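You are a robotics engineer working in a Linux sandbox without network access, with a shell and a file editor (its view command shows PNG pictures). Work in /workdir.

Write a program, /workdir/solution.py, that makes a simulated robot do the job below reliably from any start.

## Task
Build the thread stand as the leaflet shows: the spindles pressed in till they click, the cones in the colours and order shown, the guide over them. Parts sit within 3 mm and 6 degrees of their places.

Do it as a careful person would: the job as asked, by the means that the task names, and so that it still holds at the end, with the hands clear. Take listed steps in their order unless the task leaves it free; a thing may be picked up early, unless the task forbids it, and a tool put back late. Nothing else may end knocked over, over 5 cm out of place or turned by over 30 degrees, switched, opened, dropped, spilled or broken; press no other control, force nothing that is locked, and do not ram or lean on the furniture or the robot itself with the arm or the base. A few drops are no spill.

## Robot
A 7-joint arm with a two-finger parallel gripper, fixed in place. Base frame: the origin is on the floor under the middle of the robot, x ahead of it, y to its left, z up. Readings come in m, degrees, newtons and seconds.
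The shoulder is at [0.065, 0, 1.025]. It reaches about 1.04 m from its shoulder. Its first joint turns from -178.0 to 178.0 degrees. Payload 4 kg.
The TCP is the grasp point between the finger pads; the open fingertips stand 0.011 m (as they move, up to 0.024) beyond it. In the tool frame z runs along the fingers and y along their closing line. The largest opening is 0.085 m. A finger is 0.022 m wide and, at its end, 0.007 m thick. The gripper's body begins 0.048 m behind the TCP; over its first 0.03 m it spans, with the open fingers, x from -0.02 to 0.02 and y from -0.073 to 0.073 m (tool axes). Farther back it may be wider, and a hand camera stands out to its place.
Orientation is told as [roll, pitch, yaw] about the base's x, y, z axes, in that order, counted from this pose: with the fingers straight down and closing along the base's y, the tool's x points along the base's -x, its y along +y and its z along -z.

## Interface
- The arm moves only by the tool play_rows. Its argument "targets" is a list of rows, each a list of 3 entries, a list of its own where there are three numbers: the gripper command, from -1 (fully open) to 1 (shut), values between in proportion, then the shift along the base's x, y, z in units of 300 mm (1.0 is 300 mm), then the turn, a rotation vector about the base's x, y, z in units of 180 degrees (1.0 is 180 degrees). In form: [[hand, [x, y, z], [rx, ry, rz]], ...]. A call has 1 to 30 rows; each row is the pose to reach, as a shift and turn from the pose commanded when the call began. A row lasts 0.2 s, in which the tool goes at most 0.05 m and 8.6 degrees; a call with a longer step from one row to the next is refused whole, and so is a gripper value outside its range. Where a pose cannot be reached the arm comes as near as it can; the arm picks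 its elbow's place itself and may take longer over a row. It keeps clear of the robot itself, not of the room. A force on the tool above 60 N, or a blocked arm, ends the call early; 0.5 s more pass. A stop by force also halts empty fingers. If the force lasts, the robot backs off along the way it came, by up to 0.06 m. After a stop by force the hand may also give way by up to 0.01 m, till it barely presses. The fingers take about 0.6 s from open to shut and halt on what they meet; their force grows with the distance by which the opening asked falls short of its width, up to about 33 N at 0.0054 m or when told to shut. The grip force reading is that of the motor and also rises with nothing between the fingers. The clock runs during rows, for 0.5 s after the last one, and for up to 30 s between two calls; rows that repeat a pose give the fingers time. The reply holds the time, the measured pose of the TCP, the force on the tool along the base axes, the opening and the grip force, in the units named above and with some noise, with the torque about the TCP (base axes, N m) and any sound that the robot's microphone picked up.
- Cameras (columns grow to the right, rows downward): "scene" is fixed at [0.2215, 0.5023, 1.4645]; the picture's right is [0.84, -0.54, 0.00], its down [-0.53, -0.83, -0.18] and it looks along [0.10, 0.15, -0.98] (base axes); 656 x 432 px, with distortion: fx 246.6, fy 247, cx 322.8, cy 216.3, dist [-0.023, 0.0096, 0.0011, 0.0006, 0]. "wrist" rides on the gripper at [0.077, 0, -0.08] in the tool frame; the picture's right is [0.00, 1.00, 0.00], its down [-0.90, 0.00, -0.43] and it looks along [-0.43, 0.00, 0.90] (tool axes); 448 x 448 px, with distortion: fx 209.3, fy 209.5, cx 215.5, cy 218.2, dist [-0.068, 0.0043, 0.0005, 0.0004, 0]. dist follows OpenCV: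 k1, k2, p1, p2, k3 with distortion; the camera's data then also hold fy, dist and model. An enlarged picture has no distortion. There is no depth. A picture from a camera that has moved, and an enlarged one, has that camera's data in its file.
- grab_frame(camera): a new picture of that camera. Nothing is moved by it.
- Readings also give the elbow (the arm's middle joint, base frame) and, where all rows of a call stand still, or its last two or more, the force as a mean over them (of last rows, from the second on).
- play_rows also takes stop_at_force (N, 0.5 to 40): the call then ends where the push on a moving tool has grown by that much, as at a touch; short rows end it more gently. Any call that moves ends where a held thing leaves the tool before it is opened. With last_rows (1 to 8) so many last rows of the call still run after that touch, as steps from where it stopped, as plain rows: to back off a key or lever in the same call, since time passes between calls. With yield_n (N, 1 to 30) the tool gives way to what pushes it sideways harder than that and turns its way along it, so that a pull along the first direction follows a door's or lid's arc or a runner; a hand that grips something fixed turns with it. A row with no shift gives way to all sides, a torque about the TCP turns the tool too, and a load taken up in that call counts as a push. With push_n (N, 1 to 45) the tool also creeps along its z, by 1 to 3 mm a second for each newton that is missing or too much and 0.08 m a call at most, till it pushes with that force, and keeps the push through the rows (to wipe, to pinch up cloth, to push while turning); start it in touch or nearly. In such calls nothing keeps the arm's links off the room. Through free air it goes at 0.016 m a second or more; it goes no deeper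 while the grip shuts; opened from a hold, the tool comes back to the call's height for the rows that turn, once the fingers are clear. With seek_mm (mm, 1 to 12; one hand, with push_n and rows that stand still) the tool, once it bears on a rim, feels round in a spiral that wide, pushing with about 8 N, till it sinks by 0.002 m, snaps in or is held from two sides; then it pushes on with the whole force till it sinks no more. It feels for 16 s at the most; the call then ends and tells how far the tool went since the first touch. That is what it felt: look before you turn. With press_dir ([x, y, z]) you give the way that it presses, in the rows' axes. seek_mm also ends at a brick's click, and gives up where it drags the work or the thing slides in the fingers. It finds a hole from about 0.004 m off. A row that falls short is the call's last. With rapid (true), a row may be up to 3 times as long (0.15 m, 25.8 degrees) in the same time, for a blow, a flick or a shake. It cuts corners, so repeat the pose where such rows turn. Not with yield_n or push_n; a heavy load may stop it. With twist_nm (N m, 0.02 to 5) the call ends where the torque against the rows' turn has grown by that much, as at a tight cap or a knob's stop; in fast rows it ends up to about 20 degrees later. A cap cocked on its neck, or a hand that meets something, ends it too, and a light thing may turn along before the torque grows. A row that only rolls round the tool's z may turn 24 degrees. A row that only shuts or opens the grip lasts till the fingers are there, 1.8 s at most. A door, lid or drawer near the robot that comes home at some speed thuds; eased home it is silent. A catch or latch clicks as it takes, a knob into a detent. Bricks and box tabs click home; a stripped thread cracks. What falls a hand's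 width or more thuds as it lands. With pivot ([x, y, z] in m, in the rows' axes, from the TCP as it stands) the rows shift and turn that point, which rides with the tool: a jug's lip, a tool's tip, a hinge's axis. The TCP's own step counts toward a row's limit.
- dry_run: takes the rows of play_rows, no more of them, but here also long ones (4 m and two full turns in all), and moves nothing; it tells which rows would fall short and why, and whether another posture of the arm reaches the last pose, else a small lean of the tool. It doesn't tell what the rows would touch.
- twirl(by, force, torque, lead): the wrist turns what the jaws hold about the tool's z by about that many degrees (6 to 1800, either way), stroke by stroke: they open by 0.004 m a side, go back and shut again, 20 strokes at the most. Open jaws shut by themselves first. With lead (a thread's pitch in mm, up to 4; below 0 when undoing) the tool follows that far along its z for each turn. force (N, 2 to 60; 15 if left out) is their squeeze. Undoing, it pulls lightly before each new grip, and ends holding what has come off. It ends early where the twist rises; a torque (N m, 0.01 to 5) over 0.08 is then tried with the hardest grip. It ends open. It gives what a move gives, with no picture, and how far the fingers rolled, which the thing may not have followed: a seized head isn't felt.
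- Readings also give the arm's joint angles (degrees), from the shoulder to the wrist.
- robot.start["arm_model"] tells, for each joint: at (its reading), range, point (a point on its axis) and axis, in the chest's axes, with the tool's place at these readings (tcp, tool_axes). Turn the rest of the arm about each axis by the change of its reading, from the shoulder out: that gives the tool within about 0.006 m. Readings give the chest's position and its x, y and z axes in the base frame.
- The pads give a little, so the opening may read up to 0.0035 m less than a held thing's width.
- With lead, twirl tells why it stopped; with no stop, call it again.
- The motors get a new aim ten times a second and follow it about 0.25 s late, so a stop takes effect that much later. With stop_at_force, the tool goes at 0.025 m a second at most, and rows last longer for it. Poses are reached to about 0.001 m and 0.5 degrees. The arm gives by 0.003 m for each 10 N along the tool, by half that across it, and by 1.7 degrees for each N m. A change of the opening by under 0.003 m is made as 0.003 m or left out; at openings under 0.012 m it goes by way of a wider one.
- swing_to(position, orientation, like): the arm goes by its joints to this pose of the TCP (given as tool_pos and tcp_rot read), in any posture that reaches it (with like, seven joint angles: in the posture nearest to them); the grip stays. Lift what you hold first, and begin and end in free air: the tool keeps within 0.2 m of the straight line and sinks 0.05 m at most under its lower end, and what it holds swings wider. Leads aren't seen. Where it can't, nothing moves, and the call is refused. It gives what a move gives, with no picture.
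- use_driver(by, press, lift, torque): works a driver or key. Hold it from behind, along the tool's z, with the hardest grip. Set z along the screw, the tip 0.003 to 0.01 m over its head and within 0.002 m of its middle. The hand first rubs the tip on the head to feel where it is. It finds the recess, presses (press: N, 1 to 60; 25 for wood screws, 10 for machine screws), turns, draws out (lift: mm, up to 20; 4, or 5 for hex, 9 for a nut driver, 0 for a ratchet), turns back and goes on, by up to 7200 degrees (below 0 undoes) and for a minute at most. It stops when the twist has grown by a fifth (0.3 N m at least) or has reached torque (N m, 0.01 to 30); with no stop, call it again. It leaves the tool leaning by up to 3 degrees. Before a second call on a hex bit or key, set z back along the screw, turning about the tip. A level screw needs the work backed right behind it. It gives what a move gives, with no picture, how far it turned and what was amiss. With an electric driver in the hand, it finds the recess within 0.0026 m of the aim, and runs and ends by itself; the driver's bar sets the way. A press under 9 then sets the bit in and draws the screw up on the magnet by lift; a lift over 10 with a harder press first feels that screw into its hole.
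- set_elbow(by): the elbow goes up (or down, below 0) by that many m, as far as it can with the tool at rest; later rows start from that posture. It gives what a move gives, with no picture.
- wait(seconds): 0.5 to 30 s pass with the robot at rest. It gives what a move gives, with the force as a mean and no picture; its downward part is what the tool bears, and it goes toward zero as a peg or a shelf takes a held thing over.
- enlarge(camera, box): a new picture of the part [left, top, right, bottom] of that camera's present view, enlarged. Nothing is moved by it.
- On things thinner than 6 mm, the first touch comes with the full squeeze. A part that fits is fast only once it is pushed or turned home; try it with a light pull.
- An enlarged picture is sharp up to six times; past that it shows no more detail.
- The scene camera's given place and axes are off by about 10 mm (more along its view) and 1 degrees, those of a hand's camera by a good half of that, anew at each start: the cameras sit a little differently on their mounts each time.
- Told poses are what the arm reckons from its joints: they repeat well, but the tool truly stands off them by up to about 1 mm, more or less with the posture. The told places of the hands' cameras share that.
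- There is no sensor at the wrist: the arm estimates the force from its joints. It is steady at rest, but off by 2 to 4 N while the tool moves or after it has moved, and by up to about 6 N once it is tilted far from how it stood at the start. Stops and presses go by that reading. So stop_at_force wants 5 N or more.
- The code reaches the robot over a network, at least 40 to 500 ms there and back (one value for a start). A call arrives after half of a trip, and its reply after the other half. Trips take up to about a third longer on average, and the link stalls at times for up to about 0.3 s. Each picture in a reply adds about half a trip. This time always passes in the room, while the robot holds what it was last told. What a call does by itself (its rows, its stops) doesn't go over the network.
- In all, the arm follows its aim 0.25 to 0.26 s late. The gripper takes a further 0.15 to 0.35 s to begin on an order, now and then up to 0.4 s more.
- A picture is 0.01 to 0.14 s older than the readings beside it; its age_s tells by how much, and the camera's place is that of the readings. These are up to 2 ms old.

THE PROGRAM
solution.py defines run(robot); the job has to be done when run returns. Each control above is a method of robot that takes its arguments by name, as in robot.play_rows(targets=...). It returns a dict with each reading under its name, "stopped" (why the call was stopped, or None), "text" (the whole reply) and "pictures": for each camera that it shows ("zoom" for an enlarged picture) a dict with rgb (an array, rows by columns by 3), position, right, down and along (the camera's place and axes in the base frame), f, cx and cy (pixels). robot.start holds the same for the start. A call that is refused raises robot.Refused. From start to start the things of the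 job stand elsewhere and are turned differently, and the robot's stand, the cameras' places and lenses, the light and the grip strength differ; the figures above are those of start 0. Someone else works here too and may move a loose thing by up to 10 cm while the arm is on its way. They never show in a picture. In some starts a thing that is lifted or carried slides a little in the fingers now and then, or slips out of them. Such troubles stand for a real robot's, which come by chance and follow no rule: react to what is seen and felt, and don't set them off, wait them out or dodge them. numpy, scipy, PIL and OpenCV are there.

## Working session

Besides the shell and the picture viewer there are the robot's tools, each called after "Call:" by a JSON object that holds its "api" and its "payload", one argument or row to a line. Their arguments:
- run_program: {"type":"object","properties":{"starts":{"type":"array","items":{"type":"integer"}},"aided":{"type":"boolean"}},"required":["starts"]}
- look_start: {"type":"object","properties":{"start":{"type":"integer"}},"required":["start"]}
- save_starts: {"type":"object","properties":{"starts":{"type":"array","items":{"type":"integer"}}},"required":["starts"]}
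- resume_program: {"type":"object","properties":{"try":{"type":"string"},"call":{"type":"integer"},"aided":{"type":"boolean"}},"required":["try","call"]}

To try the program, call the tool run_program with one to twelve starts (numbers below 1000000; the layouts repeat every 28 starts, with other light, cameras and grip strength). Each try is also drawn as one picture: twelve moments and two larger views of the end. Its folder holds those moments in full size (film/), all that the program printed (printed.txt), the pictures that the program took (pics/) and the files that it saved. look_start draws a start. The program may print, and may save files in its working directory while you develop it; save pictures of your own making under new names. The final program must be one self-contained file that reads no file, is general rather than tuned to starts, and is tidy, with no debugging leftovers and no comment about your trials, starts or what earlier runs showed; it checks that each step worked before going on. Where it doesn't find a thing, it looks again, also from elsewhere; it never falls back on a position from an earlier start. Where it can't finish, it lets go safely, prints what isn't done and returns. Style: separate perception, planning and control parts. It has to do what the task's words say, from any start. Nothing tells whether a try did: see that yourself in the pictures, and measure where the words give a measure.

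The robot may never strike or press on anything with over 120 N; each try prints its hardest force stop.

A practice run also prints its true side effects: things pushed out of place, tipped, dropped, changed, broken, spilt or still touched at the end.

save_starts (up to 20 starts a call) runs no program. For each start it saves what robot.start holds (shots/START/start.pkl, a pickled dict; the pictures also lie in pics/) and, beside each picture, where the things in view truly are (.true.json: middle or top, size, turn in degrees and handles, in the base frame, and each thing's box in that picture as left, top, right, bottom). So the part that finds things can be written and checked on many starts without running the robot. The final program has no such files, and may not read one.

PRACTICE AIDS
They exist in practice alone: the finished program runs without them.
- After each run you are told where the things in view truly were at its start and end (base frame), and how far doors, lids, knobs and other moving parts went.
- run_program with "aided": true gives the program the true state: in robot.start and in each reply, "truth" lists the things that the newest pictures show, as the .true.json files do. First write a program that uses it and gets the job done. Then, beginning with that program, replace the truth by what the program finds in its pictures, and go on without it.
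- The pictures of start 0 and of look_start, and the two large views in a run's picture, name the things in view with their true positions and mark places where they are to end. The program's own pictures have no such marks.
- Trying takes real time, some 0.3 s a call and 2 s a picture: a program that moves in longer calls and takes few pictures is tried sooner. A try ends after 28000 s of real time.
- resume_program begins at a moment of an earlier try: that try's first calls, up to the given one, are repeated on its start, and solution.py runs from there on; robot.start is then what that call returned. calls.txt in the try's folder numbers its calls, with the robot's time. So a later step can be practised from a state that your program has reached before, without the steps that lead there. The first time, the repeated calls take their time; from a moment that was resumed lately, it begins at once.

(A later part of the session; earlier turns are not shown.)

```bash
cd /workdir && cat src/d_search.py
```

```text
from c_vision import *  # LINK


def find_base(view):
    """The base's pose from one picture, by its colour, its size and its edges; None if it doesn't show."""
    logs = np.log(cv2.GaussianBlur(view.rgb, (0, 0), 1) + 8)
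    red, green, blue = np.moveaxis(logs - np.median(logs - logs.mean(-1, keepdims=True), axis=(0, 1)), -1, 0)
    found = []
    for least in (0.12, 0.25):
        teal = (np.minimum(green, blue) - red > least) & (np.abs(blue - green) < 0.22)
        teal = cv2.morphologyEx(teal.astype(np.uint8), cv2.MORPH_OPEN, np.ones((3, 3)))
        blobs = sorted(cv2.findContours(teal, cv2.RETR_EXTERNAL, cv2.CHAIN_APPROX_NONE)[0], key=cv2.contourArea)
        for blob in blobs[-4:]:
            rim = view.on_level(blob[:, 0], view.eye[2] - 1) - view.eye
            middle, sides, angle = cv2.minAreaRect(rim[:, :2].astype(np.float32))
            if not 2.1 * min(sides) < max(sides) < 3.5 * min(sides):
                continue
            top = view.eye + np.r_[middle, -1] * 2 * BASE_PLATE.half[0] / max(sides)
            for yaw in angle + 90 * (sides[1] > sides[0]) + np.array([0, 180]):
                frame = pose(top - UP * BASE_TOP * MM, turn(UP * yaw * DEG))
                found.append(locate([view], BASE, Guess(frame, (6, 6, 15, 1, 1, 2), frame)))
    frame, borne = max(found, key=lambda entry: entry[1], default=(None, 0))
    return pose(frame[:3, 3], axes_from(UP, frame[:3, 0])) if borne > 0.55 else None


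# Colours against white paper: the logs of red over green, of blue over green and of the brightness.
PALETTE = [("wood", 0.17, -0.35, -0.4), ("wood", 0.25, -0.42, -0.9), ("table", -0.15, -0.07, -0.4),
           ("table", -0.17, -0.09, -0.9), ("teal", -0.36, 0.07, -0.35), ("black", 0.02, 0.0, -1.35),
           ("white", 0.02, -0.03, -0.15), ("red", 0.8, -0.1, -1.1), ("yellow", 0.2, -0.8, -0.7),
           ("green", -0.42, -0.36, -1.2), ("blue", -0.24, 0.38, -1.2)]


def colour_names(logs):
    """The palette's nearest name for each colour, given as logs of its share of white."""
    weights = np.array([1, 1, 0.27], np.float32)
    seen = np.stack([logs[..., 0] - logs[..., 1], logs[..., 2] - logs[..., 1], logs.mean(-1)], axis=-1) * weights
    misses = [((seen - np.float32(colour) * weights) ** 2).sum(-1) for _, *colour in PALETTE]
    return np.array([name for name, *_ in PALETTE])[np.argmin(misses, axis=0)]


def find_leaflet(views, base):
    """The pose of the leaflet that stands behind the base; None if it doesn't show."""
    expected = base @ pose(np.array([30, 100, -4]) * MM)
    frame, borne = locate(views, LEAFLET, Guess(expected, (50, 25, 0.5, 0.1, 0.1, 4), expected))
    return frame if borne > 0.6 else None


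def on_leaflet(leaflet, spots):
    return apply(leaflet @ LEAFLET_FACE, np.asarray(spots) * MM)


def paper_white(views, leaflet):
    """The logs of the colour of the leaflet's bare paper."""
    points = on_leaflet(leaflet, [(x, y, 0) for x in range(-200, 201, 10) for y in range(10, 291, 10)])
    logs = np.vstack([view.sample(view.logs, view.project(points[view.shows(points)])) for view in views])
    return np.median(logs[logs.mean(1) > np.median(logs.mean(1))], axis=0)


def read_cone_order(view, leaflet):
    """The cones' colours from left to right in the leaflet's picture of the stand; None if they aren't clear."""
    white = paper_white([view], leaflet)
    patches = np.array(PICTURED_CONES)[:, None] + [(x, y, 0) for x in range(-3, 4) for y in range(-6, 7, 2)]
    readings = []
    for offset in itertools.product(range(-6, 7, 2), (-4, 0, 4), (0,)):
        points = on_leaflet(leaflet, patches + offset)
        if view.shows(points).all():
            names = colour_names(view.sample(view.logs, view.project(points)) - white)
            shares = np.array([(names == colour).mean(1) for colour in CONE_COLOURS])
            readings.append((shares.max(0).min(), [CONE_COLOURS[i] for i in shares.argmax(0)]))
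    clear, order = max(readings, default=(0, []))
    return order if clear > 0.7 and len(set(order)) == len(HOLES) else None


@lru_cache(maxsize=None)
def rest_pattern(kind, tilt):
    """A part lying on the origin at a tilt: its pose, points inside it (the first near its middle), points beside it."""
    shape, axes = kind.shape, turn(EX * tilt * DEG)
    frame = pose(np.r_[-(axes @ shape.middle)[:2], -(shape.corners @ axes[2]).min()], axes)
    cloud = np.random.default_rng(0).uniform(shape.low - 14 * MM, shape.high + 14 * MM, (30000, 3))
    depth = shape.distance(cloud)
    inside = apply(frame, cloud[depth < -1.5 * MM][:200])
    anchor = inside[np.linalg.norm(inside - inside.mean(0), axis=1).argmin()]
    beside = apply(frame, cloud[(6 * MM < depth) & (depth < 14 * MM)][:400])
    back = inverse(frame)
    beside = beside[~shape.hides(apply(back, UP * 10), apply(back, beside - UP * 0.3), 5 * MM)]
    centred = -anchor * (1, 1, 0)
    return shifted(frame, centred), np.vstack([anchor, inside[:19]]) + centred, beside[:14] + centred


def settled(kind, frame):
    """A measured pose, made upright or flat where it is nearly so."""
    middle, axes = apply(frame, kind.shape.middle), frame[:3, :3]
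    faces = np.array([axes[:, 0], -axes[:, 0], axes[:, 1], -axes[:, 1]])
    top = faces[faces[:, 2].argmax()]
    if angle_between(axes[:, 2], UP) < 4 * DEG:
        axes = axes_from(UP, axes[:, 0])
    elif kind.turns == 0:
        axes = axes_from(axes[:, 2], np.cross(UP, axes[:, 2]))
    elif kind.turns == 4 and angle_between(top, UP) < 12 * DEG:
        axes = turn(axes[:, 2] * (np.cross(top, UP) @ axes[:, 2])) @ axes
    return pose(middle - axes @ kind.shape.middle, axes)


class Search:
    """Finds parts that rest on the table, by their colours and then by their edges in a few views."""
    PITCH = 6 * MM

    def __init__(self, views, world):
        self.views, self.world = views, world
        self.names = [colour_names(view.logs - view.camera.white) for view in views]
        xs, ys = np.meshgrid(*(np.arange(low, high, self.PITCH) for low, high in TABLE.corners[[0, -1], :2].T))
        self.grid = apply(world.table, np.stack([xs, ys, 0 * xs], axis=-1))
        self.grid[..., 2] = world.floor(self.grid) + 3 * MM

    def telling_pixels(self, view, colour):
        """Where a view shows the table, and nothing that is known and could be taken for a part of this colour."""
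        columns, rows = np.meshgrid(*(np.arange(3, size, 6) for size in view.size))
        points = view.on_level(np.stack([columns, rows], axis=-1), self.world.table[2, 3] + 2 * MM)
        shown = view.shows(points, self.world.things() + [(BASE, self.world.base)] * (colour == "teal"))
        if colour == "steel":
            shown &= view.earlier is not None
        if colour in ("white", "black", "steel"):
            shown &= TABLE.distance(apply(inverse(self.world.table), points - UP * 20 * MM)) < 0
        shown = cv2.erode(shown.reshape(rows.shape).astype(np.uint8), np.ones((2, 2)))
        return cv2.resize(shown, tuple(view.size), interpolation=cv2.INTER_NEAREST)

    def matches(self, colour):
        """For each view, the pixels that have a colour. Steel mirrors what is round it, and is told by being new."""
        if colour == "steel":
            return [view.novel(self.world.base[2, 3]) for view in self.views]
        return [names == colour for names in self.names]

    def tints(self, colour):
        """For each view, how much its pixels look like the colour, and which of them count."""
        return [(cv2.GaussianBlur(np.float32(match), (0, 0), 1), self.telling_pixels(view, colour))
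                for view, match in zip(self.views, self.matches(colour))]

    def share(self, tints, points):
        """How much the views show a colour at sets of points (along the last axis but one)."""
        total, count = 0, 0.25 * points.shape[-2]
        for view, (tint, telling) in zip(self.views, tints):
            pixels = view.project(points)
            shown = view.sample(telling, pixels) * view.frames(pixels)
            total, count = total + (view.sample(tint, pixels) * shown).sum(-1), count + shown.sum(-1)
        return total / count

    def likely_poses(self, kind, tints, tilt):
        """Poses at one tilt, apart from each other, that the colours speak for, with their scores, the best first."""
        frame, inside, beside = rest_pattern(kind, tilt)
        here = self.share(tints, (self.grid + inside[0])[..., None, :]).ravel()
        count = 60 if kind.turns else 1 if tilt % 180 == 0 else 8 if tilt < 45 else 36
        spots = self.grid.reshape(-1, 3)[np.argsort(-here)[:min(12000 // count, (here > 0.2).sum())]]
        frames = pose(spots[:, None], turn(np.arange(count)[:, None] * UP * 2 * np.pi / count)).reshape(-1, 4, 4)
        scores = self.share(tints, apply(frames, inside)) - 0.6 * self.share(tints, apply(frames, beside))
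        frames, scores = frames[scores > 0.15] @ frame, scores[scores > 0.15]
        ends = apply(frames, kind.shape.middle + np.outer([-1, 1], UP * kind.shape.middle[2]))
        while scores.max(initial=0) > 0:
            best = scores.argmax()
            if self.is_free(kind, frames[best]):
                yield scores[best], frames[best]
            scores = scores * (np.linalg.norm(ends - ends[best], axis=-1).max(1) > 28 * MM)

    def edge_score(self, shape, frame):
        seen = outlines(self.views, shape, frame, [(LEAFLET, self.world.leaflet)])
        near = [line.view.edge_near(line.pixels, line.across, 3 * MM / line.pixel_size) for line in seen]
        return np.concatenate(near).mean() if near else 0

    def is_free(self, kind, frame):
        return clearance(kind.shape.balls, frame, self.world.things()) > -6 * MM

    def guesses(self, kind, colour, count):
        """Where to look closer for so many parts of a kind and colour, each with its colour score."""
        tints = self.tints(colour)
        likely = [(score + self.edge_score(kind.shape, frame) + 0.1 * (tilt == kind.rests[0]), score, frame)
                  for tilt in kind.rests
                  for score, frame in itertools.islice(self.likely_poses(kind, tints, tilt), 4 + 2 * count)]
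        for _, score, frame in sorted(likely, key=lambda entry: -entry[0])[:2 + 3 * count]:
            yield score, Guess(frame, (5, 5, 6, 6, 6, 5), apply(frame, kind.shape.middle))

    def accept(self, kind, colour, guesses):
        """Adds to the world the best of the guesses that the views bear out, as long as such parts are missing."""
        found = [(score, *locate(self.views, kind.shape, guess, self.world.bodies()))
                 for score, guess in guesses]
        for _, frame, borne in sorted(found, key=lambda entry: -0.3 * entry[0] - entry[2]):
            shown = support(self.views, kind.shape, frame, self.world.things())[1]
            if (kind, colour) in self.world.missing() and borne > 0.45 and shown > 0.5 and self.is_free(kind, frame):
                self.world.parts.append(Part(kind, colour, settled(kind, frame)))

    def has_colour(self, part):
        """Whether the views show a part's colour where it stands upright."""
        frame, inside, _ = rest_pattern(part.kind, 0)
        points = apply(part.pose @ inverse(frame), inside)
        seen = np.concatenate([view.sample(match, view.project(points[view.shows(points)]))
                               for view, match in zip(self.views, self.matches(part.colour))])
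        return seen.sum() > 0.4 * len(seen)

    def find_in_seats(self):
        """Finds missing parts that stand in their seats."""
        for seat in self.world.next_seats():
            if (seat.kind, seat.colour) in self.world.missing():
                part = Part(seat.kind, seat.colour, self.world.place_of(seat))
                frame, borne = locate_seated(self.views, self.world, part)
                if borne > 0.7 or borne > 0.45 and self.has_colour(part):
                    self.world.parts.append(part)
                    seat.part = part

    def in_rack(self):
        """Where to look closer for spindles in their rack, each place with a score."""
        frames = self.world.base @ pose(np.array(RACK_HOLES) * MM)
        return [(0.3, Guess(frame, (1, 1, 1, 1, 1, 0.1), frame)) for frame in frames if self.is_free(SPINDLES, frame)]

    def find_missing(self):
        self.find_in_seats()
        for (kind, colour), count in Counter(self.world.missing()).items():
            self.accept(kind, colour, [*self.guesses(kind, colour, count), *(self.in_rack() if kind is SPINDLES else ())])


def relocate(views, world, part):
    """Corrects the pose of a part at rest. Returns whether the views show it there or close by."""
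    for spread in ((2.5, 2.5, 2, 2, 2, 3), (10, 10, 5, 8, 8, 10)):
        frame, borne = locate(views, part.kind.shape, Guess(part.pose, spread, part.middle), world.bodies(part))
        if borne > 0.5:
            frame = settled(part.kind, frame)
            part.pose = frame if part.kind.turns else pose(frame[:3, 3], axes_from(frame[:3, 2], part.pose[:3, 0]))
            return True
    return False


def vanished(view, world):
    """The loose parts that a view should show well and doesn't."""
    gone = []
    for part in world.loose():
        shape, covers = part.kind.shape, world.bodies(part)
        if view.pixel_size(part.middle) < 1.6 * MM and support([view], shape, part.pose, covers)[1] > 0.6:
            if locate([view], shape, Guess(part.pose, (3, 3, 2, 1, 1, 2), part.middle), covers)[1] < 0.3:
                gone.append(part)
    return gone


def sway(world, frame):
    """About how far (mm) the play of the stand lets a part at this height stand off its place."""
    return 2 + 12 * (frame - world.base)[2, 3]


def locate_seated(views, world, part):
    """Where the views show a part that has been put into the stand, and how well they do."""
    shape, covers, play = part.kind.shape, world.bodies(part), sway(world, part.pose)
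    frame, borne = locate(views, shape, Guess(part.pose, (play, play, 2, 2, 2, 2), part.pose), covers)
    if part.kind is CONES:
        standing = locate(views, shape, Guess(part.pose, (2.5, 2.5, 0.3, 0.2, 0.2, 0.1), part.pose), covers)
        frame, borne = standing if standing[1] > borne - 0.1 else (frame, borne)
    return frame, borne


def sits_right(world, seat, frame, slack):
    """Whether a part at this pose is home in a seat. Only a cone can be home and yet off centre, by the slack (mm)."""
    off = step_of(inverse(world.place_of(seat)) @ frame)
    limit = slack if seat.kind is CONES else 2.2 * sway(world, frame)
    return np.hypot(*off[:2]) < limit * MM and abs(off[2]) < 4 * MM and np.linalg.norm(off[3:5]) < 7 * DEG


def between_pads(tool):
    """Level axes at the TCP, with y along the fingers' closing line."""
    return pose(tool[..., :3, 3], axes_from(UP, np.cross(tool[..., :3, 1], UP)))


def locate_gripped(views, shape, expected, covers):
    """The pose in the tool's frame of a part that has been gripped and still rests at its expected height."""
    tool, skew = views[-1].tool, 5 if shape is CONE else 1      # the pads don't square up a tapered part
    frame, borne = locate(views, shape, Guess(expected, (1.5, 0.7, 0.3, 1, 2, skew), between_pads(tool)), covers)
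    return inverse(tool) @ (frame if borne > 0.45 else expected)


def locate_in_hand(views, shape, held):
    """The pose in the tool's frame of a carried part that was held at the given one; None if it doesn't show.

    The hand's camera can hardly tell a shift along its line of sight, so the part counts as having slid straight
    down or swung about the pads, unless the views clearly speak for something else.
    """
    tool = views[-1].tool
    views, expected, pads = [view.carried(tool) for view in views], tool @ held, between_pads(tool)
    slides = np.outer(np.arange(-2.5, -18, -2.5), np.r_[UP, 0, 0, 0]) * MM
    frame, borne = locate(views, shape, Guess(expected, (0.25, 0.4, 7, 0.7, 2, 0.7), pads), starts=slides)
    if borne < 0.6:
        swung = locate(views, shape, Guess(expected, (6, 2, 10, 3, 20, 3), pads))
        frame, borne = swung if swung[1] > borne + 0.1 else (frame, borne)
    return inverse(tool) @ frame if borne > 0.45 else None


def track_base(views, world, spread, without=None):
    """Corrects the pose of the base and of what it carries. Returns whether the views show it."""
    frame, borne = locate(views, BASE, Guess(world.base, spread, world.base), world.things(without))
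    if borne > 0.45:
        world.move_base(frame)
    return borne > 0.45


def locate_mouth(views, world, seat, held_part):
    """Corrects the pose of whatever bears a seat, from close views of its mouth. Returns whether they show it."""
    if seat.carrier is None:
        return track_base(views, world, (1.5, 1.5, 1.5, 0.05, 0.05, 0.2), held_part)
    carrier = seat.carrier.part
    lean = 1.5 if carrier.kind is MASTS else 0.4
    guess = Guess(carrier.pose, (1.5, 1.5, 1.5, lean, lean, 2), carrier.pose)
    frame, borne = locate(views, carrier.kind.shape, guess, world.bodies(held_part, carrier))
    if borne > 0.4:
        carrier.pose = frame
    return borne > 0.4
```

```bash
cd /workdir && cat src/e_planning.py
```

```text
from d_search import *  # LINK

# ======================================================================================================
# Planning
# ======================================================================================================

DOWNWARD = np.diag([1.0, -1.0, -1.0])    # tool axes with the fingers down and the camera toward +x
ROW_SHIFT, ROW_TURN = 46 * MM, 8.4 * DEG # longest step of a row
HOVER = 70 * MM                          # how far the hand stands back along its fingers to look at a part
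LIFT = 45 * MM                           # straight rise after taking a part, and height of arrival over its place
GAP = 12 * MM                            # room kept in transit
CRUISE = 125 * MM                        # least height over the board in transit: above any loose part
OPEN_TO_LEAVE = 13                       # opening beyond a part's width, mm
# Ways to come at a part: opening beyond its width, level offset to the side (mm), skew (degrees), and a demerit.
CENTRED = [(20, 0, 0, 0), (13, 0, 0, 0.6), (7, 0, 0, 1.1)]
OFF_CENTRE = [(25, offset, 0, 1.0) for offset in (9, -9)]
ASKEW = [(opening, offset, skew, 1.8) for opening, offset in ((13, 0), (25, 9), (25, -9)) for skew in (7, -7)]
POLE = np.array([-0.072, 0.15])          # the upright on the robot's stand, which the arm has to keep away from


class Kinematics:
    """The arm's joints, after the model that the robot gives."""

    def __init__(self, start):
        model = start["arm_model"]
        chest = pose(start["chest position"], np.transpose(start["chest axes"]))
        self.zero, self.limits = np.radians(model["at"]), np.radians(model["range"])
        self.limits[3, 0] += 10 * DEG
        self.points, self.axes = apply(chest, model["point"]), unit(np.array(model["axis"]) @ chest[:3, :3].T)
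        self.tool = chest @ pose(model["tcp"], np.transpose(model["tool_axes"]))
        self.shoulder = self.points[1]
        self.upper, self.fore, self.hand = np.linalg.norm(
            np.diff([*self.points[1::2], self.tool[:3, 3]], axis=0), axis=1)

    def forward(self, joints):
        """The tool's pose, and a point and the direction of each joint's axis."""
        turns = turn(self.axes * (joints - self.zero)[:, None])
        steps = pose(self.points - (turns @ self.points[..., None])[..., 0], turns)
        links = np.array(list(itertools.accumulate(steps, np.matmul)))
        points, axes = (links[:, :3, :3] @ np.stack([self.points, self.axes])[..., None])[..., 0]
        return links[-1] @ self.tool, points + links[:, :3, 3], axes

    def toward(self, joints, target):
        """The least change of the joints that brings the tool to a nearby target, to first order."""
        tool, points, axes = self.forward(joints)
        rates = np.c_[np.cross(axes, tool[:3, 3] - points), 0.3 * axes].T
        error = np.r_[target[:3, 3] - tool[:3, 3], 0.3 * turn_between(tool, target)]
        return rates.T @ np.linalg.solve(rates @ rates.T + 1e-5 * np.eye(6), error)

    def follow(self, joints, tools):
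        """The joints along closely spaced tool poses; None if they come near a limit or have to swerve."""
        path, least = [], np.minimum(self.freedom(joints) - 0.1, 1)
        for tool in tools:
            step = self.toward(joints, tool)
            joints = joints + step
            joints = joints + self.toward(joints, tool)
            if (self.freedom(joints) < least).any() or np.abs(step).max() > 28 * DEG:
                return None
            path.append(joints)

    def freedom(self, joints):
        """How far each joint is from its limits and the links from the pole; 1 is just enough."""
        points = self.forward(joints)[1]
        from_pole = np.linalg.norm(np.linspace(points[[1, 3]], points[[3, 5]], 6)[..., :2] - POLE, axis=-1).min()
        from_limits = np.minimum(joints - self.limits[:, 0], self.limits[:, 1] - joints)
        return np.r_[from_limits / (6 * DEG), (from_pole - 115 * MM) / (22 * MM)]

    def posture(self, tool):
        """Joints for a tool pose with the elbow high and swung away from the pole."""
        way = tool[:3, 3] - self.shoulder
        joints = np.r_[np.arctan2(way[1], way[0]) - 40 * DEG, np.radians([24, -52, 90, 20, 60, 0])]
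        path = self.follow(joints, self.sweep([self.forward(joints)[0], tool]))
        return None if path is None else path[-1]

    def links(self, joints):
        """Balls (x, y, z, radius) along the forearm and the upper arm's lower end."""
        points = self.forward(joints)[1]
        return np.c_[points[3] + (points[5] - points[3]) * np.linspace(0, 1, 6)[:, None], np.full(6, 60 * MM)]

    def bearing(self, tools):
        """Tool poses as place, lean of the fingers from straight down (x, y), and the camera's heading, unwrapped
        such that a blend of two bearings never rolls the camera past the robot, where the last joint ends."""
        way = tools[..., :3, 2]
        lean = unit(np.cross(-UP, way)) * angle_between(-UP, way)[..., None]
        front = (turn(-lean) @ tools[..., :3, :1])[..., 0]
        out = tools[..., :3, 3] - self.shoulder
        outward = np.arctan2(out[..., 1], out[..., 0])
        roll = (np.arctan2(front[..., 1], front[..., 0]) - outward + np.pi) % (2 * np.pi) - np.pi
        return np.concatenate([tools[..., :3, 3], lean[..., :2], (outward + roll)[..., None]], axis=-1), roll

    def sweep(self, stops, eased=False, pace=1.0):
        """Tool poses, a row apart, through the given ones (the first left out); eased ones start and end gently."""
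        poses = []
        for a, b in itertools.pairwise(self.bearing(np.array(stops))[0]):
            angle = np.linalg.norm((b - a)[3:]) * np.sqrt(1 + max(np.hypot(*a[3:5]), np.hypot(*b[3:5])) / 2)
            rows = max(np.linalg.norm((b - a)[:3]) / (ROW_SHIFT * pace), angle / ROW_TURN)
            count = int(np.ceil(1.5 * rows + 0.6 if eased else rows + 1e-6))
            shares = np.arange(1, count + 1)[:, None] / count
            mix = a + (b - a) * (shares ** 2 * (3 - 2 * shares) if eased else shares)
            poses.append(pose(mix[:, :3], turn(mix[:, 3:] * (1, 1, 0)) @ turn(mix[:, 3:] * UP) @ DOWNWARD))
        return np.concatenate(poses)

    def strain(self, tools):
        """How awkward tool poses are for the arm: about 0 at ease, 1 and more near its limits, infinite beyond."""
        ray = tools[..., :3, 3] - self.hand * tools[..., :3, 2] - self.shoulder
        reach = np.linalg.norm(ray, axis=-1)
        dip = np.arccos(np.clip((self.fore ** 2 + reach ** 2 - self.upper ** 2) / (2 * self.fore * reach), -1, 1))
        forearm = (turn(unit(np.cross(UP, ray)) * dip[..., None]) @ ray[..., None])[..., 0]
        bend, roll = angle_between(forearm, tools[..., :3, 2]), np.abs(self.bearing(tools)[1])
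        full, from_pole = self.upper + self.fore, np.linalg.norm((self.shoulder + ray)[..., :2] - POLE, axis=-1)
        shares = np.stack([(reach - 0.88 * full) / (0.105 * full), (0.40 - reach) / 0.12, (bend / DEG - 80) / 30,
                           (0.30 - np.hypot(ray[..., 0], ray[..., 1])) / 0.14, (roll / DEG - 60) / 108,
                           (0.19 - from_pole) / 0.05])
        cost = 1.5 * (np.maximum(shares, 0) ** 2).sum(0) + np.maximum(1 - bend / (25 * DEG), 0) + 0.1 * roll
        return np.where(shares.max(0) < 1, cost, np.inf)


def lowest(balls, frames):
    """For each frame, the height of the lowest point of its balls."""
    return (apply(frames, balls[:, :3])[..., 2] - balls[:, 3]).min(-1)


@dataclass
class Load:
    """What moves with the tool: the hand at an opening (mm), and perhaps a part at a pose in the tool's frame."""
    width: float
    part: Part = None
    held: np.ndarray = None

    @property
    def balls(self):
        balls = hand_shape(int(round(self.width))).balls
        if self.part is None:
            return balls
        carried = self.part.kind.shape.balls
        return np.vstack([balls, np.c_[apply(self.held, carried[:, :3]), carried[:, 3]]])


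@dataclass
class Grip:
    """A way to hold a part: the tool's pose in the part's frame, the part's width there (mm), and a demerit."""
    tool: np.ndarray
    width: float
    cost: float = 0.0


@lru_cache(maxsize=None)
def grips_for(kind):
    """All grips in which nothing but the pads touches the part, the best first."""
    grips = []
    tilts = kind.tilt + np.r_[-210:-20:12, -18:19:6, 28:99:10, 102:135:4]
    for (height, width, demerit), tilt, bite in itertools.product(kind.holds, tilts * DEG, kind.bites):
        sine, cosine = max(abs(np.sin(tilt)), 1e-6), abs(np.cos(tilt))
        overlap = min(12, (bite - 11 * cosine) / sine)
        if abs(tilt) > 155 * DEG or bite < 8 * sine * cosine or overlap < -9 or (overlap == 12 and bite < 12):
            continue
        axes, shallow = turn(-EY * tilt) @ DOWNWARD, (kind.bites[0] - bite) / np.ptp(kind.bites)
        cost = abs(tilt / DEG - kind.tilt) / 25 + (tilt < -10 * DEG) + demerit + 4.5 * shallow ** 2
        for side in (90, 270) if kind.turns == 1 else (90,):
            tool = turn_about_z(side * DEG) @ raised(pose(UP * height * MM, axes), (overlap - fingertip(width)) * MM)
            if clearance(hand_shape(width + 4).balls, tool, [(kind.shape, np.eye(4))]) > 0.4 * MM:
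                grips.append(Grip(tool, width, cost))
    return sorted(grips, key=lambda grip: grip.cost)


def likenesses(kind, either_end=False, steps=24):
    """The turns in its own frame after which a part looks the same; so many steps if it is round."""
    count = kind.turns or steps
    turns = turn_about_z(np.arange(count) * 2 * np.pi / count)
    if either_end and kind.reversible:
        return np.concatenate([turns, pose(2 * kind.shape.middle, turn(EX * np.pi)) @ turns])
    return turns


@dataclass
class Transfer:
    """A way to bring a part to a seat.

    opening: the width to come with beyond the part's (mm); lift: the first, straight rise; take, leave: tool poses.
    """
    part: Part
    seat: Seat
    grip: Grip
    opening: float
    lift: float
    take: np.ndarray
    leave: np.ndarray
    cost: float

    @property
    def load(self):
        return Load(self.grip.width, self.part, inverse(self.grip.tool))


class Planner:
    """Chooses grips, viewpoints and ways for the arm among the known things."""

    def __init__(self, kinematics, world):
        self.arm, self.world = kinematics, world
        column, pole = Shape(lathe([(0, 130), (1085, 130)])), Shape(lathe([(0, 25), (2000, 25)]))
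        self.robot_body = [(column, np.eye(4)), (pole, pose([*POLE, 0]))]
        self.failed = []    # tool poses at which something went wrong, since a part was last seated
        self.parked = 0     # how many parts have been parked since then

    def obstacles(self, *without):
        return self.world.bodies(*without) + self.world.unknown() + self.robot_body

    def wariness(self, tools):
        """A demerit for tool poses that are close to ones that failed."""
        gaps = [np.c_[(tools - failed)[:, :3, 3] / (30 * MM), turn_between(failed, tools) / (20 * DEG)]
                for failed in self.failed]
        return sum(4 * np.exp(-(gap ** 2).sum(1)) for gap in gaps)

    def hub(self):
        """A tool pose high over the table, and the arm's best posture there."""
        out = unit((apply(self.world.base, BOARD.centre) - self.arm.shoulder) * (1, 1, 0))
        place = (self.arm.shoulder + 0.48 * out) * (1, 1, 0) + UP * (self.world.base[2, 3] + 360 * MM)
        tool = pose(place, axes_from(-UP, out))
        return tool, self.arm.posture(tool)

    def is_aloft(self, tool):
        """Whether the empty hand has room enough round it for a move by the joints."""
        return clearance(Load(85).balls, tool, self.world.bodies(), 2 * HOVER) > HOVER

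    def route(self, joints, start, goal, load):
        """A free way from one tool pose to another, as its stops and the joints at its end; None if there is none."""
        bodies, balls = self.obstacles(load.part), load.balls
        at_ends = min(clearance(balls, np.array([start, goal]), bodies).min() - 1.5 * MM, GAP)
        far = np.linalg.norm((goal - start)[:2, 3]) > 80 * MM
        for stops in self.detours(start, goal, balls):
            sweeps = [self.arm.sweep(pair, pace=0.35) for pair in itertools.pairwise(stops)]
            level = np.concatenate(sweeps[1:-1] or sweeps)
            if far and lowest(balls, level).min() < self.world.base[2, 3] + CRUISE:
                continue
            if (clearance(balls, level, bodies).min() < (GAP if far else at_ends)
                    or clearance(balls, np.concatenate([sweeps[0], sweeps[-1]]), bodies).min() < at_ends):
                continue
            path = self.follow(joints, stops)
            if path is not None:
                return stops[1:], path[-1]
        return None

    def detours(self, start, goal, balls):
        """Ways to try: straight, then up, across and down with the balls ever higher, with or without a bend."""
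        yield [start, goal]
        middle = self.arm.sweep([start, goal], pace=0.2)
        tools = np.array([start, middle[len(middle) // 2], goal])
        bottoms = lowest(balls, tools)
        outward = unit((tools[1, :3, 3] - self.arm.shoulder) * (1, 1, 0)) * 110 * MM
        bends = (None, np.zeros(3), self.world.base[:3, 1] * -70 * MM, outward, -outward)
        for rise, k in sorted(itertools.product(np.r_[0:120:20, 120:330:40] * MM, range(len(bends))),
                              key=lambda way: way[0] + min(way[1], 2) * 35 * MM):
            over = shifted(tools, np.outer(bottoms[::2].max() + rise - bottoms, UP))
            stops = [start, over[0], *([shifted(over[1], bends[k])] if k else []), over[2], goal]
            if np.isfinite(self.arm.strain(np.array(stops[1:-1]))).all() or rise == 0:
                yield stops

    def follow(self, joints, stops):
        """The joints along straight moves through the stops, if the arm gets there with its links clear."""
        path = self.arm.follow(joints, self.arm.sweep(stops))
        if path is None:
            return None
        links = np.vstack([self.arm.links(joints) for joints in path[::-2]])
        return path if clearance(links, np.eye(4), self.world.bodies() + self.world.unknown()) > GAP else None

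    def viewpoints(self, aim, eye, roll, mount):
        """Tool poses, best first, from which the camera looks at a point from about the given place.

        roll: wished heading of the camera's side of the hand, counted from the way out from the robot.
        mount: the camera's pose in the tool's frame.
        """
        swerves = np.array(list(itertools.product(np.r_[-36:37:12] * DEG, repeat=2)))
        swerves, spins, scales = (np.array(a) for a in zip(*itertools.product(
            swerves, np.arange(18) * 20 * DEG, (1.0, 0.85, 1.15))))
        axes = axes_from(aim - eye, EX) @ turn(np.c_[swerves, 0 * spins]) @ turn(spins[:, None] * UP)
        places = aim - axes[..., 2] * np.linalg.norm(aim - eye) * scales[:, None]
        tools = pose(places, axes @ turn(EX * -13 * DEG)) @ inverse(mount)
        cost = (self.arm.strain(tools) + (swerves ** 2).sum(1) / (18 * DEG) ** 2 + 5 * np.abs(scales - 1)
                + ((self.arm.bearing(tools)[1] - roll) / (40 * DEG)) ** 2 + self.wariness(tools))
        tools = tools[np.argsort(cost)[:min(200, np.isfinite(cost).sum())]]
        if not len(tools):
            return tools
        return tools[clearance(Load(85).balls, tools, self.obstacles()) > 1.5 * GAP]

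    def sights(self, load, leave, seat, view_from):
        """Two tool poses, apart from each other and near the seat's mouth, that show it beside the held part."""
        mouth = self.world.mouth_of(seat) + heading(np.arange(8) * np.pi / 4) * 8 * MM
        back = unit((mouth.mean(0) - view_from(leave).eye) * (1, 1, 0))
        axes = np.array([np.cross(UP, back), back, UP]) * MM
        chosen = []
        for side in (1, -1):
            offsets = np.array(list(itertools.product(side * np.r_[20, 10, 0, 32], np.r_[0:61:12], (14, 28, 42))))
            tools = shifted(leave, UP * seat.entry + offsets @ axes)
            room = clearance(load.balls, tools, self.obstacles(load.part))
            cost = np.abs(offsets - (20 * side, 0, 0)) @ (1.5, 1, 0.7) + 1e3 * (room < 8 * MM)
            cost += 1e3 * np.isinf(self.arm.strain(tools))
            for k, tool in enumerate(tools):
                covers = [(load.part.kind.shape, tool @ load.held)]
                cost[k] += 150 * (1 - view_from(tool).shows(mouth, covers).mean())
            chosen.append(tools[cost.argmin()] if cost.min() < 1e3 else shifted(leave, UP * (seat.entry + GAP)))
        return chosen

    def stances(self, tools, width, opening, lift, part):
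        """A demerit for each tool pose at which to take or leave a part (infinite: impossible).

        The hand has to come and go along its fingers at the opening, and to rise by `lift` while it holds.
        """
        backed = np.stack([raised(tools, -back) for back in np.linspace(0, HOVER, 4)], axis=1)
        lifted = np.stack([shifted(tools, UP * lift * share) for share in (0, 0.15, 0.5, 1)], axis=1)
        cost = np.max([self.arm.strain(poses) for poses in (tools, backed[:, -1], lifted[:, -1])], axis=0)
        cost += self.wariness(tools)
        for bodies, wanted, weight in ((self.world.fixtures(), 4 * MM, 0.6),
                                       (self.world.things(part) + self.robot_body, 12 * MM, 5.0)):
            for hand, poses in ((Load(width + opening), backed), (Load(width), lifted)):
                left = np.flatnonzero(np.isfinite(cost))
                if len(left):
                    room = clearance(hand.balls, poses[left], bodies, wanted).min(1)
                    tight = (1 - room / wanted) ** 2 + 10 * np.maximum(0.25 - room / wanted, 0)
                    cost[left] += np.where(room > 0.5 * MM, weight * tight, np.inf)
        return cost

    def takings(self, grip, part, lift):
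        """The best ways to take a part by a grip, as (demerit, tool pose, opening).

        A lying part may be taken off centre: the closing fingers then push it clear of its neighbours.
        """
        lying = bool(abs(part.pose[2, 2]) < 0.3)
        centred = part.pose @ likenesses(part.kind, either_end=True, steps=48 if lying else 24) @ grip.tool
        centred = centred[(np.abs(centred[:, 2, 1]) < 0.55) & np.isfinite(self.arm.strain(centred))]
        if not len(centred):
            return []
        openings, offsets, skews, demerits = np.transpose(CENTRED + (OFF_CENTRE + ASKEW * (part.kind is CONES)) * lying)
        pads, aside = between_pads(centred), pose(np.outer(offsets, EY) * MM) @ turn_about_z(skews * DEG)
        tools = pads @ aside[:, None] @ inverse(pads) @ centred
        costs = demerits[:, None] + [self.stances(poses, grip.width, opening, lift, part)
                                     for poses, opening in zip(tools, openings)]
        best = costs.argmin(0)
        return [(costs[best[k], k], tools[best[k], k], openings[best[k]])
                for k in np.argsort(costs.min(0))[:4] if np.isfinite(costs[best[k], k])]

    def leavings(self, grip, part, seat):
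        """The best ways to leave a part, held by a grip, in a seat, as (demerit, tool pose)."""
        tools = self.world.place_of(seat) @ likenesses(part.kind) @ grip.tool
        costs = self.stances(tools, grip.width, OPEN_TO_LEAVE, seat.entry + LIFT, part)
        return [(costs[k], tools[k]) for k in np.argsort(costs)[:6] if np.isfinite(costs[k])]

    def pressings(self, part):
        """Tool poses, the best first, at which the shut fingertips stand on the top of an upright part."""
        top = pose(UP * part.kind.shape.high[2])
        tips = [raised(top @ pose(axes=turn(-EY * tilt * DEG) @ DOWNWARD), -fingertip(0) * MM) for tilt in (0, 7, 14)]
        tools = part.pose @ likenesses(part.kind) @ np.array(tips)[:, None]
        costs = [self.stances(poses, 0, 0, 0, part) + k for k, poses in enumerate(tools)]
        return tools.reshape(-1, 4, 4)[np.argsort(np.ravel(costs))[:np.isfinite(costs).sum()]]

    def swing(self, start, goal):
        return np.linalg.norm(np.diff(self.arm.bearing(np.array([start, goal]))[0][:, 3:], axis=0))

    def transfers(self, parts, seats, slack=0.8):
        """Ways to bring any of the parts, which are of one kind, to a seat for its colour, the best first."""
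        found, lifts = [], [LIFT + self.world.sunk(part.kind, part.pose) for part in parts]
        for grip in grips_for(parts[0].kind):
            if len(found) > 30 and grip.cost > min(way.cost for way in found) + slack:
                break
            leavings = {}
            for part, lift in zip(parts, lifts):
                for (take_cost, take, opening), seat in itertools.product(self.takings(grip, part, lift), seats):
                    if not seat.takes(part):
                        continue
                    if seat not in leavings:
                        leavings[seat] = self.leavings(grip, part, seat)[:3]
                    found += [Transfer(part, seat, grip, opening, lift, take, leave,
                                       grip.cost + take_cost + leave_cost + 0.15 * self.swing(take, leave))
                              for leave_cost, leave in leavings[seat]]
        return sorted(found, key=lambda way: way.cost)

    def parking(self, part, place):
        return Seat(part.kind, part.colour, inverse(self.world.base) @ place, GAP + self.world.sunk(part.kind, place))

    def parkings(self, part):
        """Free, level places on the board for a part, in each way that it can rest, as seats."""
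        xs, ys = np.meshgrid(*(np.arange(low + 30 * MM, high, 25 * MM) for low, high in BOARD.corners[[0, -1], :2].T))
        spots = apply(self.world.base, np.c_[xs.ravel(), ys.ravel(), 0 * xs.ravel()])
        bodies = self.world.things(part) + [(FITTINGS, self.world.base), (BASE, self.world.base)]
        shape, places = part.kind.shape, []
        for tilt in part.kind.parks:
            for yaw in np.arange(8 if tilt % 180 or part.kind.turns else 1) * 45 * DEG:
                frames = pose(spots) @ turn_about_z(yaw) @ rest_pattern(part.kind, tilt)[0]
                corners = apply(inverse(self.world.base) @ frames, shape.corners) - BOARD.centre
                inland = (BOARD.half - np.abs(corners))[..., :2].min((1, 2))
                room = np.minimum(clearance(shape.balls, frames, bodies, 80 * MM), 2 * inland + 10 * MM)
                for _ in range(2 if tilt % 180 else 5):
                    if room.max() > 12 * MM:
                        places.append(frames[room.argmax()])
                        room[np.linalg.norm(spots - spots[room.argmax()], axis=1) < 90 * MM] = 0
        return [self.parking(part, place) for place in places]

    def preparations(self, part, seats):
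        """Ways to park a part, or a neighbour in its way, after which it is easier to seat; demerits count both."""
        wanted = [other for other in self.world.loose() if self.world.wants(other)]
        bodies = [(part.kind.shape, part.pose)]
        ways = []
        for mover in (other for other in wanted if clearance(other.kind.shape.balls, other.pose, bodies) < 25 * MM):
            onward, resting = {}, mover.pose
            for way in self.transfers([mover], self.parkings(mover), slack=2.0):
                if way.seat not in onward and len(onward) < 14:
                    mover.pose = self.world.place_of(way.seat)
                    onward[way.seat] = min((then.cost for then in self.transfers([part], seats)), default=np.inf)
                    mover.pose = resting
                way.cost += onward.get(way.seat, np.inf) + 2 * self.parked
                ways += [way] if np.isfinite(way.cost) else []
        return ways

    def options(self, parts, seats):
        """What to do next for the seats: direct transfers, and preparations where those are awkward; the best first."""
        guide = self.world.seats[-1].part
        if guide is not None:   # it bars the way to all other seats
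            parts, seats = [guide], self.parkings(guide)
        ways = self.transfers(parts, seats)
        easy = [way for way in ways if way.cost < 7]
        yield from easy[:25]
        yield from sorted(ways[len(easy):] + self.preparations(parts[0], seats), key=lambda way: way.cost)[:60]

    def rehearse(self, joints, tool, way):
        """Whether the arm, from these joints, can carry out the whole of a transfer."""
        hover, lifted = raised(way.take, -HOVER), shifted(way.take, UP * way.lift)
        coming = self.route(joints, tool, hover, Load(way.grip.width + way.opening))
        taking = coming and self.follow(coming[1], [hover, way.take, lifted])
        return taking is not None and self.delivers(taking[-1], lifted, way.leave, way.seat, way.load)

    def delivers(self, joints, tool, leave, seat, load):
        above = shifted(leave, UP * (seat.entry + LIFT))
        going = self.route(joints, tool, above, load)
        return going is not None and self.follow(going[1], [above, leave, raised(leave, -HOVER)]) is not None

    def delivery(self, joints, tool, load, seats):
        """The best seat for the held part that the arm can serve, and the tool's pose there; None if there is none."""
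        grip = Grip(inverse(load.held), load.width)
        ways = [(cost + 1.5 * self.swing(tool, leave), seat, leave)
                for seat in seats for cost, leave in self.leavings(grip, load.part, seat)]
        for _, seat, leave in sorted(ways, key=lambda way: way[0])[:12]:
            if self.delivers(joints, tool, leave, seat, load):
                return seat, leave
        return None

    def aligned(self, tool, load, seat):
        """The tool pose, turned least from the given one, at which the held part sits in a seat."""
        place, now = self.world.place_of(seat), tool @ load.held
        if seat.kind.turns:
            frames = place @ likenesses(seat.kind)
            return frames[np.linalg.norm(turn_between(now, frames), axis=1).argmin()] @ inverse(load.held)
        return pose(place[:3, 3], axes_from(place[:3, 2], now[:3, 0])) @ inverse(load.held)
```

```bash
cd /workdir && cat src/f_control.py
```

```text
from e_planning import *  # LINK

# ======================================================================================================
# Control
# ======================================================================================================

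READ_AXES = np.diag([-1.0, 1.0, -1.0])   # the tool's axes where its orientation reads 0, 0, 0
FULL_WIDTH = 85                          # the fingers' largest opening, mm
OVER = 6 * MM                            # how far over a seat's mouth the felt way down begins
# Where to try a mouth, one place after the other: at its middle, then on two rings round it.
HOPS = np.vstack([np.zeros(3), heading(np.arange(6) * 60 * DEG) * 1.8 * MM,
                  heading((np.arange(6) + 0.5) * 60 * DEG) * 3.2 * MM])


class Setback(Exception):
    """A step didn't work out, and can be tried again after a new look."""


class Arm:
    """Moves the tool and the fingers, and keeps the latest readings.

    aim, opening: the commanded pose and the commanded opening (mm); pose, width: the measured ones.
    offset: the steady shift and turn, in base axes, from the pose that is read to the one that the camera tells.
    """

    def __init__(self, robot):
        self.robot, self.kinematics = robot, Kinematics(robot.start)
        self.clicked, self.held_up, self.held_width, self.offset = False, False, None, np.zeros((2, 3))
        self.note(robot.start)
        self.aim, self.opening = self.pose, FULL_WIDTH

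    def note(self, reply):
        axes = Rotation.from_euler("xyz", reply["tcp_rot"], degrees=True).as_matrix() @ READ_AXES
        self.reading, self.joints = pose(reply["tool_pos"], axes), np.radians(reply["joint angles"])
        self.width, self.force = reply["width"] / MM, np.array(reply["wrist_force"])
        self.stopped = reply["stopped"] or ("out of reach" if "out of reach" in reply.get("text", "") else None)
        self.clicked |= "snap" in str(reply.get("heard"))

    def call(self, control, **arguments):
        try:
            self.note(control(**arguments))
        except self.robot.Refused as refusal:
            raise Setback(f"the robot refused a move ({refusal})") from refusal

    @property
    def pose(self):
        return pose(self.reading[:3, 3] + self.offset[0], turn(self.offset[1]) @ self.reading[:3, :3])

    @property
    def holds(self):
        return self.held_width is not None and self.width > 0.35 * self.held_width

    def off(self, tool):
        return np.linalg.norm((self.pose - tool)[:3, 3])

    def play(self, tools, **options):
        """Runs through tool poses that are a row apart. Returns whether it got to the last one without a stop."""
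        fingers = float(1 - 2 * self.opening / FULL_WIDTH)
        for first in range(0, len(tools), 30):
            batch = tools[first:first + 30]
            shifts, turns = (batch[:, :3, 3] - self.aim[:3, 3]) / 0.3, turn_between(self.aim, batch) / np.pi
            rows = [[fingers, shift.tolist(), turn_.tolist()] for shift, turn_ in zip(shifts, turns)]
            self.call(self.robot.play_rows, targets=rows, **options)
            self.aim = self.pose if self.stopped else batch[-1]
            if self.held_width is not None and not self.holds:
                raise Setback("the part slipped out of the fingers")
            if self.stopped:
                return False
        return True

    def move(self, stops, pace=1.0, fingers_first=False):
        """Goes through the stops in free air and comes to rest."""
        stops = [self.aim] + [b for a, b in itertools.pairwise([self.aim, *stops]) if np.abs(a - b).max() > 1e-5]
        tools = self.kinematics.sweep(stops, eased=True, pace=pace) if len(stops) > 1 else np.array(stops)
        if not self.play(np.array([self.aim] * fingers_first + [*tools, tools[-1]])) or self.off(tools[-1]) > 7 * MM:
            self.held_up, reason = True, self.stopped or "it touched something"
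            self.back_off([stops[0], *tools])
            raise Setback(f"the arm was held up ({reason})")
        gap = (self.pose - self.aim)[:3, 3]
        self.aim = shifted(self.aim, gap if np.linalg.norm(gap) > 2.5 * MM else 0.25 * gap)

    def back_off(self, tools):
        """Goes back a little along the tool poses that it has just failed to run through."""
        gaps = np.array([self.off(tool) for tool in tools])
        passed = [tool for tool, gap in zip(tools[:gaps.argmin()], gaps) if gap > 20 * MM]
        if self.play(self.kinematics.sweep([self.aim, passed[-1] if passed else tools[0]], eased=True, pace=0.5)):
            self.aim = self.pose

    def feel(self, start, way, depths, force):
        """Goes to a nearby pose and from there through the depths along a direction, till it meets the force."""
        tools = [*self.kinematics.sweep([self.aim, start]), *shifted(start, np.multiply.outer(depths, way))]
        free = self.play(np.array(tools), stop_at_force=force)
        if not free:
            self.aim = shifted(start, way * ((self.pose - start)[:3, 3] @ way))
        return free

    def shift(self, by):
        """A short straight step, in touch or not."""
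        self.play(np.array([shifted(self.aim, by)] * 2))

    def ease_off(self):
        """Stops pushing on what the tool touches."""
        if self.off(self.aim) > 2.5 * MM:
            self.move([self.pose], pace=0.3)

    def shut(self):
        self.opening = 0
        self.play(np.array([self.aim] * 2))

    def wait(self, seconds):
        self.call(self.robot.wait, seconds=seconds)

    def swing(self, tool, joints):
        """Goes by the joints to a pose and a posture."""
        angles = Rotation.from_matrix(tool[:3, :3] @ READ_AXES).as_euler("xyz", degrees=True)
        self.call(self.robot.swing_to, position=tool[:3, 3].tolist(), orientation=angles.tolist(),
                  like=np.degrees(joints).tolist())
        self.aim = tool if self.off(tool) < 2.5 * MM else self.pose


def creep(length, slowly=0.0):
    """Depths for a felt move over a length, in short steps over its first stretch."""
    return np.r_[np.arange(2 * MM, slowly, 2 * MM), np.linspace(slowly, length, int((length - slowly) / (20 * MM)) + 2)[1:]]


class Hand:
    """The moves that are made in touch with things."""
    TOUCH = 7           # force that counts as a touch, N
    PUSH = 16           # push that a gripped part bears without sliding in the fingers, N
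    FIRM = 50           # hardest push with the fingertips, N

    def __init__(self, arm):
        self.arm = arm

    def height_over(self, tool):
        return self.arm.pose[2, 3] - tool[2, 3]

    def grip(self, tool, width):
        """From where it hovers, goes to a tool pose and closes the fingers on a part of this width (mm)."""
        arm, hover, opening = self.arm, raised(tool, -HOVER), self.arm.opening
        arm.feel(hover, tool[:3, 2], creep(HOVER), self.TOUCH)
        if arm.off(tool) > 3 * MM:
            arm.move([hover], pace=0.5)
            raise Setback("the hand met something on its way to the part")
        arm.shut()
        if not max(width - 9, 0.35 * width) < arm.width < width + 5:
            self.let_go(opening)
            raise Setback("the fingers didn't close on the part")
        arm.held_width = width

    def lift(self, height, opening):
        """Lifts the gripped part; if it is caught, puts it back and opens to a width (mm)."""
        arm, start = self.arm, self.arm.aim
        if not arm.feel(start, UP, creep(height), 2 * self.TOUCH):
            arm.move([start], pace=0.3)
            self.let_go(opening)
            raise Setback("the part is caught on something")

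    def let_go(self, opening):
        """Opens to a width (mm) and backs away along the fingers."""
        arm = self.arm
        arm.ease_off()
        arm.opening, arm.held_width = min(opening, FULL_WIDTH), None
        arm.move([raised(arm.aim, -HOVER)], pace=0.6, fingers_first=True)

    def lower(self, tool, entry, foot):
        """Lowers the held part along the upright line through a tool pose, until it bears on something.

        foot: the part's lower end in the tool's frame, which is kept on its line though the tool leans a little.
        """
        arm = self.arm
        lean = (arm.aim - arm.pose)[:3, :3] @ foot
        start = pose(tool[:3, 3] + lean + UP * (entry + OVER), arm.aim[:3, :3])
        arm.feel(start, -UP, creep(OVER + entry + 16 * MM, slowly=2 * OVER), self.TOUCH)

    def insert(self, tool, seat, foot, tries):
        """From over its mouth, brings the held part into a seat, where the tool has this pose."""
        arm, arm.clicked = self.arm, False
        for hop in HOPS[:tries]:
            self.lower(shifted(tool, hop), seat.entry, foot)
            if not arm.clicked and (seat.kind.clicks or self.height_over(tool) > 3 * MM):
                arm.feel(arm.aim, -UP, creep(self.height_over(tool) + 26 * MM, slowly=16 * MM), self.PUSH)
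            if arm.clicked or self.height_over(tool) < seat.entry - 5 * MM:
                break
            arm.move([shifted(arm.aim, UP * (min(seat.entry, 15 * MM) + OVER))], pace=0.5)
        else:
            raise Setback(f"the {seat.name} didn't find its way in")
        if not arm.clicked and self.height_over(tool) > 4 * MM:
            if arm.feel(arm.aim, UP, creep(seat.entry + 2 * GAP - self.height_over(tool)), self.PUSH):
                raise Setback(f"the {seat.name} didn't go home")

    def press(self, tool):
        """From over a tool pose, pushes straight down with the shut fingertips, till it clicks or at the hardest.

        Returns whether what it pressed on is now as low as the pose says.
        """
        arm, arm.clicked, unloaded = self.arm, False, self.arm.force
        above = arm.aim
        arm.feel(above, -UP, creep(self.height_over(tool) + 12 * MM), self.TOUCH)
        start = arm.pose
        for _ in range(16):
            missing = self.FIRM - (arm.force - unloaded)[2]
            if arm.clicked or missing < 1 or self.height_over(tool) < -7 * MM:
                break
            arm.shift((start - arm.pose)[:3, 3] * (1, 1, 0) - UP * np.clip(0.6 * missing, 1.5, 5) * MM)
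        arm.ease_off()
        home = arm.clicked or abs(self.height_over(tool)) < 2.5 * MM
        arm.move([above], pace=0.5)
        return home


class Eyes:
    """Takes pictures with the hand's camera and the fixed one."""

    def __init__(self, robot, arm):
        self.robot, self.arm, self.camera = robot, arm, Camera()
        self.pairs = []     # for each picture so far, the tool's pose as read and the camera's as told
        self.latest = self.view(robot.start["pictures"]["wrist"])

    @property
    def mount(self):
        """The hand camera's pose in the tool's frame."""
        return inverse(self.latest.tool) @ self.latest.pose

    def hand(self):
        return hand_shape(int(round(self.arm.width)))

    def from_pose(self, tool):
        """A stand-in for the view from a tool pose, to tell what it would show."""
        return self.latest.carried(tool, self.hand())

    def view(self, picture):
        view = View(picture, self.camera)
        self.pairs.append((self.arm.reading, view.told))
        told_mount, self.arm.offset = reconcile(*np.swapaxes(self.pairs, 0, 1))
        view.tool = view.told @ inverse(told_mount)
        view.covers = [(self.hand(), view.tool)]
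        return view

    def look(self):
        self.latest = self.view(self.robot.grab_frame(camera="wrist")["pictures"]["wrist"])
        return self.latest

    def look_closely(self, points, detail=0.0):
        """An enlarged picture that holds the points, with pixels no finer than `detail` (m) there."""
        view = self.from_pose(self.arm.pose)
        pixels = np.clip(view.project(points), 0, view.size)
        finest = detail / view.pixel_size(points.mean(0)) * view.size.min()
        side = int(np.clip(max(np.ptp(pixels, axis=0).max() + 24, finest), view.size.min() / 5.5, view.size.min()))
        corner = np.clip((pixels.min(0) + pixels.max(0) - side) / 2, 0, view.size - side).astype(int)
        reply = self.robot.enlarge(camera="wrist", box=[*corner.tolist(), *(corner + side).tolist()])
        return self.view(reply["pictures"]["zoom"])

    def look_at(self, kind, frame):
        """A whole picture, and an enlarged one of a part at this pose."""
        return [self.look(), self.look_closely(apply(frame, kind.shape.corners), kind.detail * MM)]

    def look_from_above(self):
        return View(self.robot.grab_frame(camera="scene")["pictures"]["scene"], Camera())
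```

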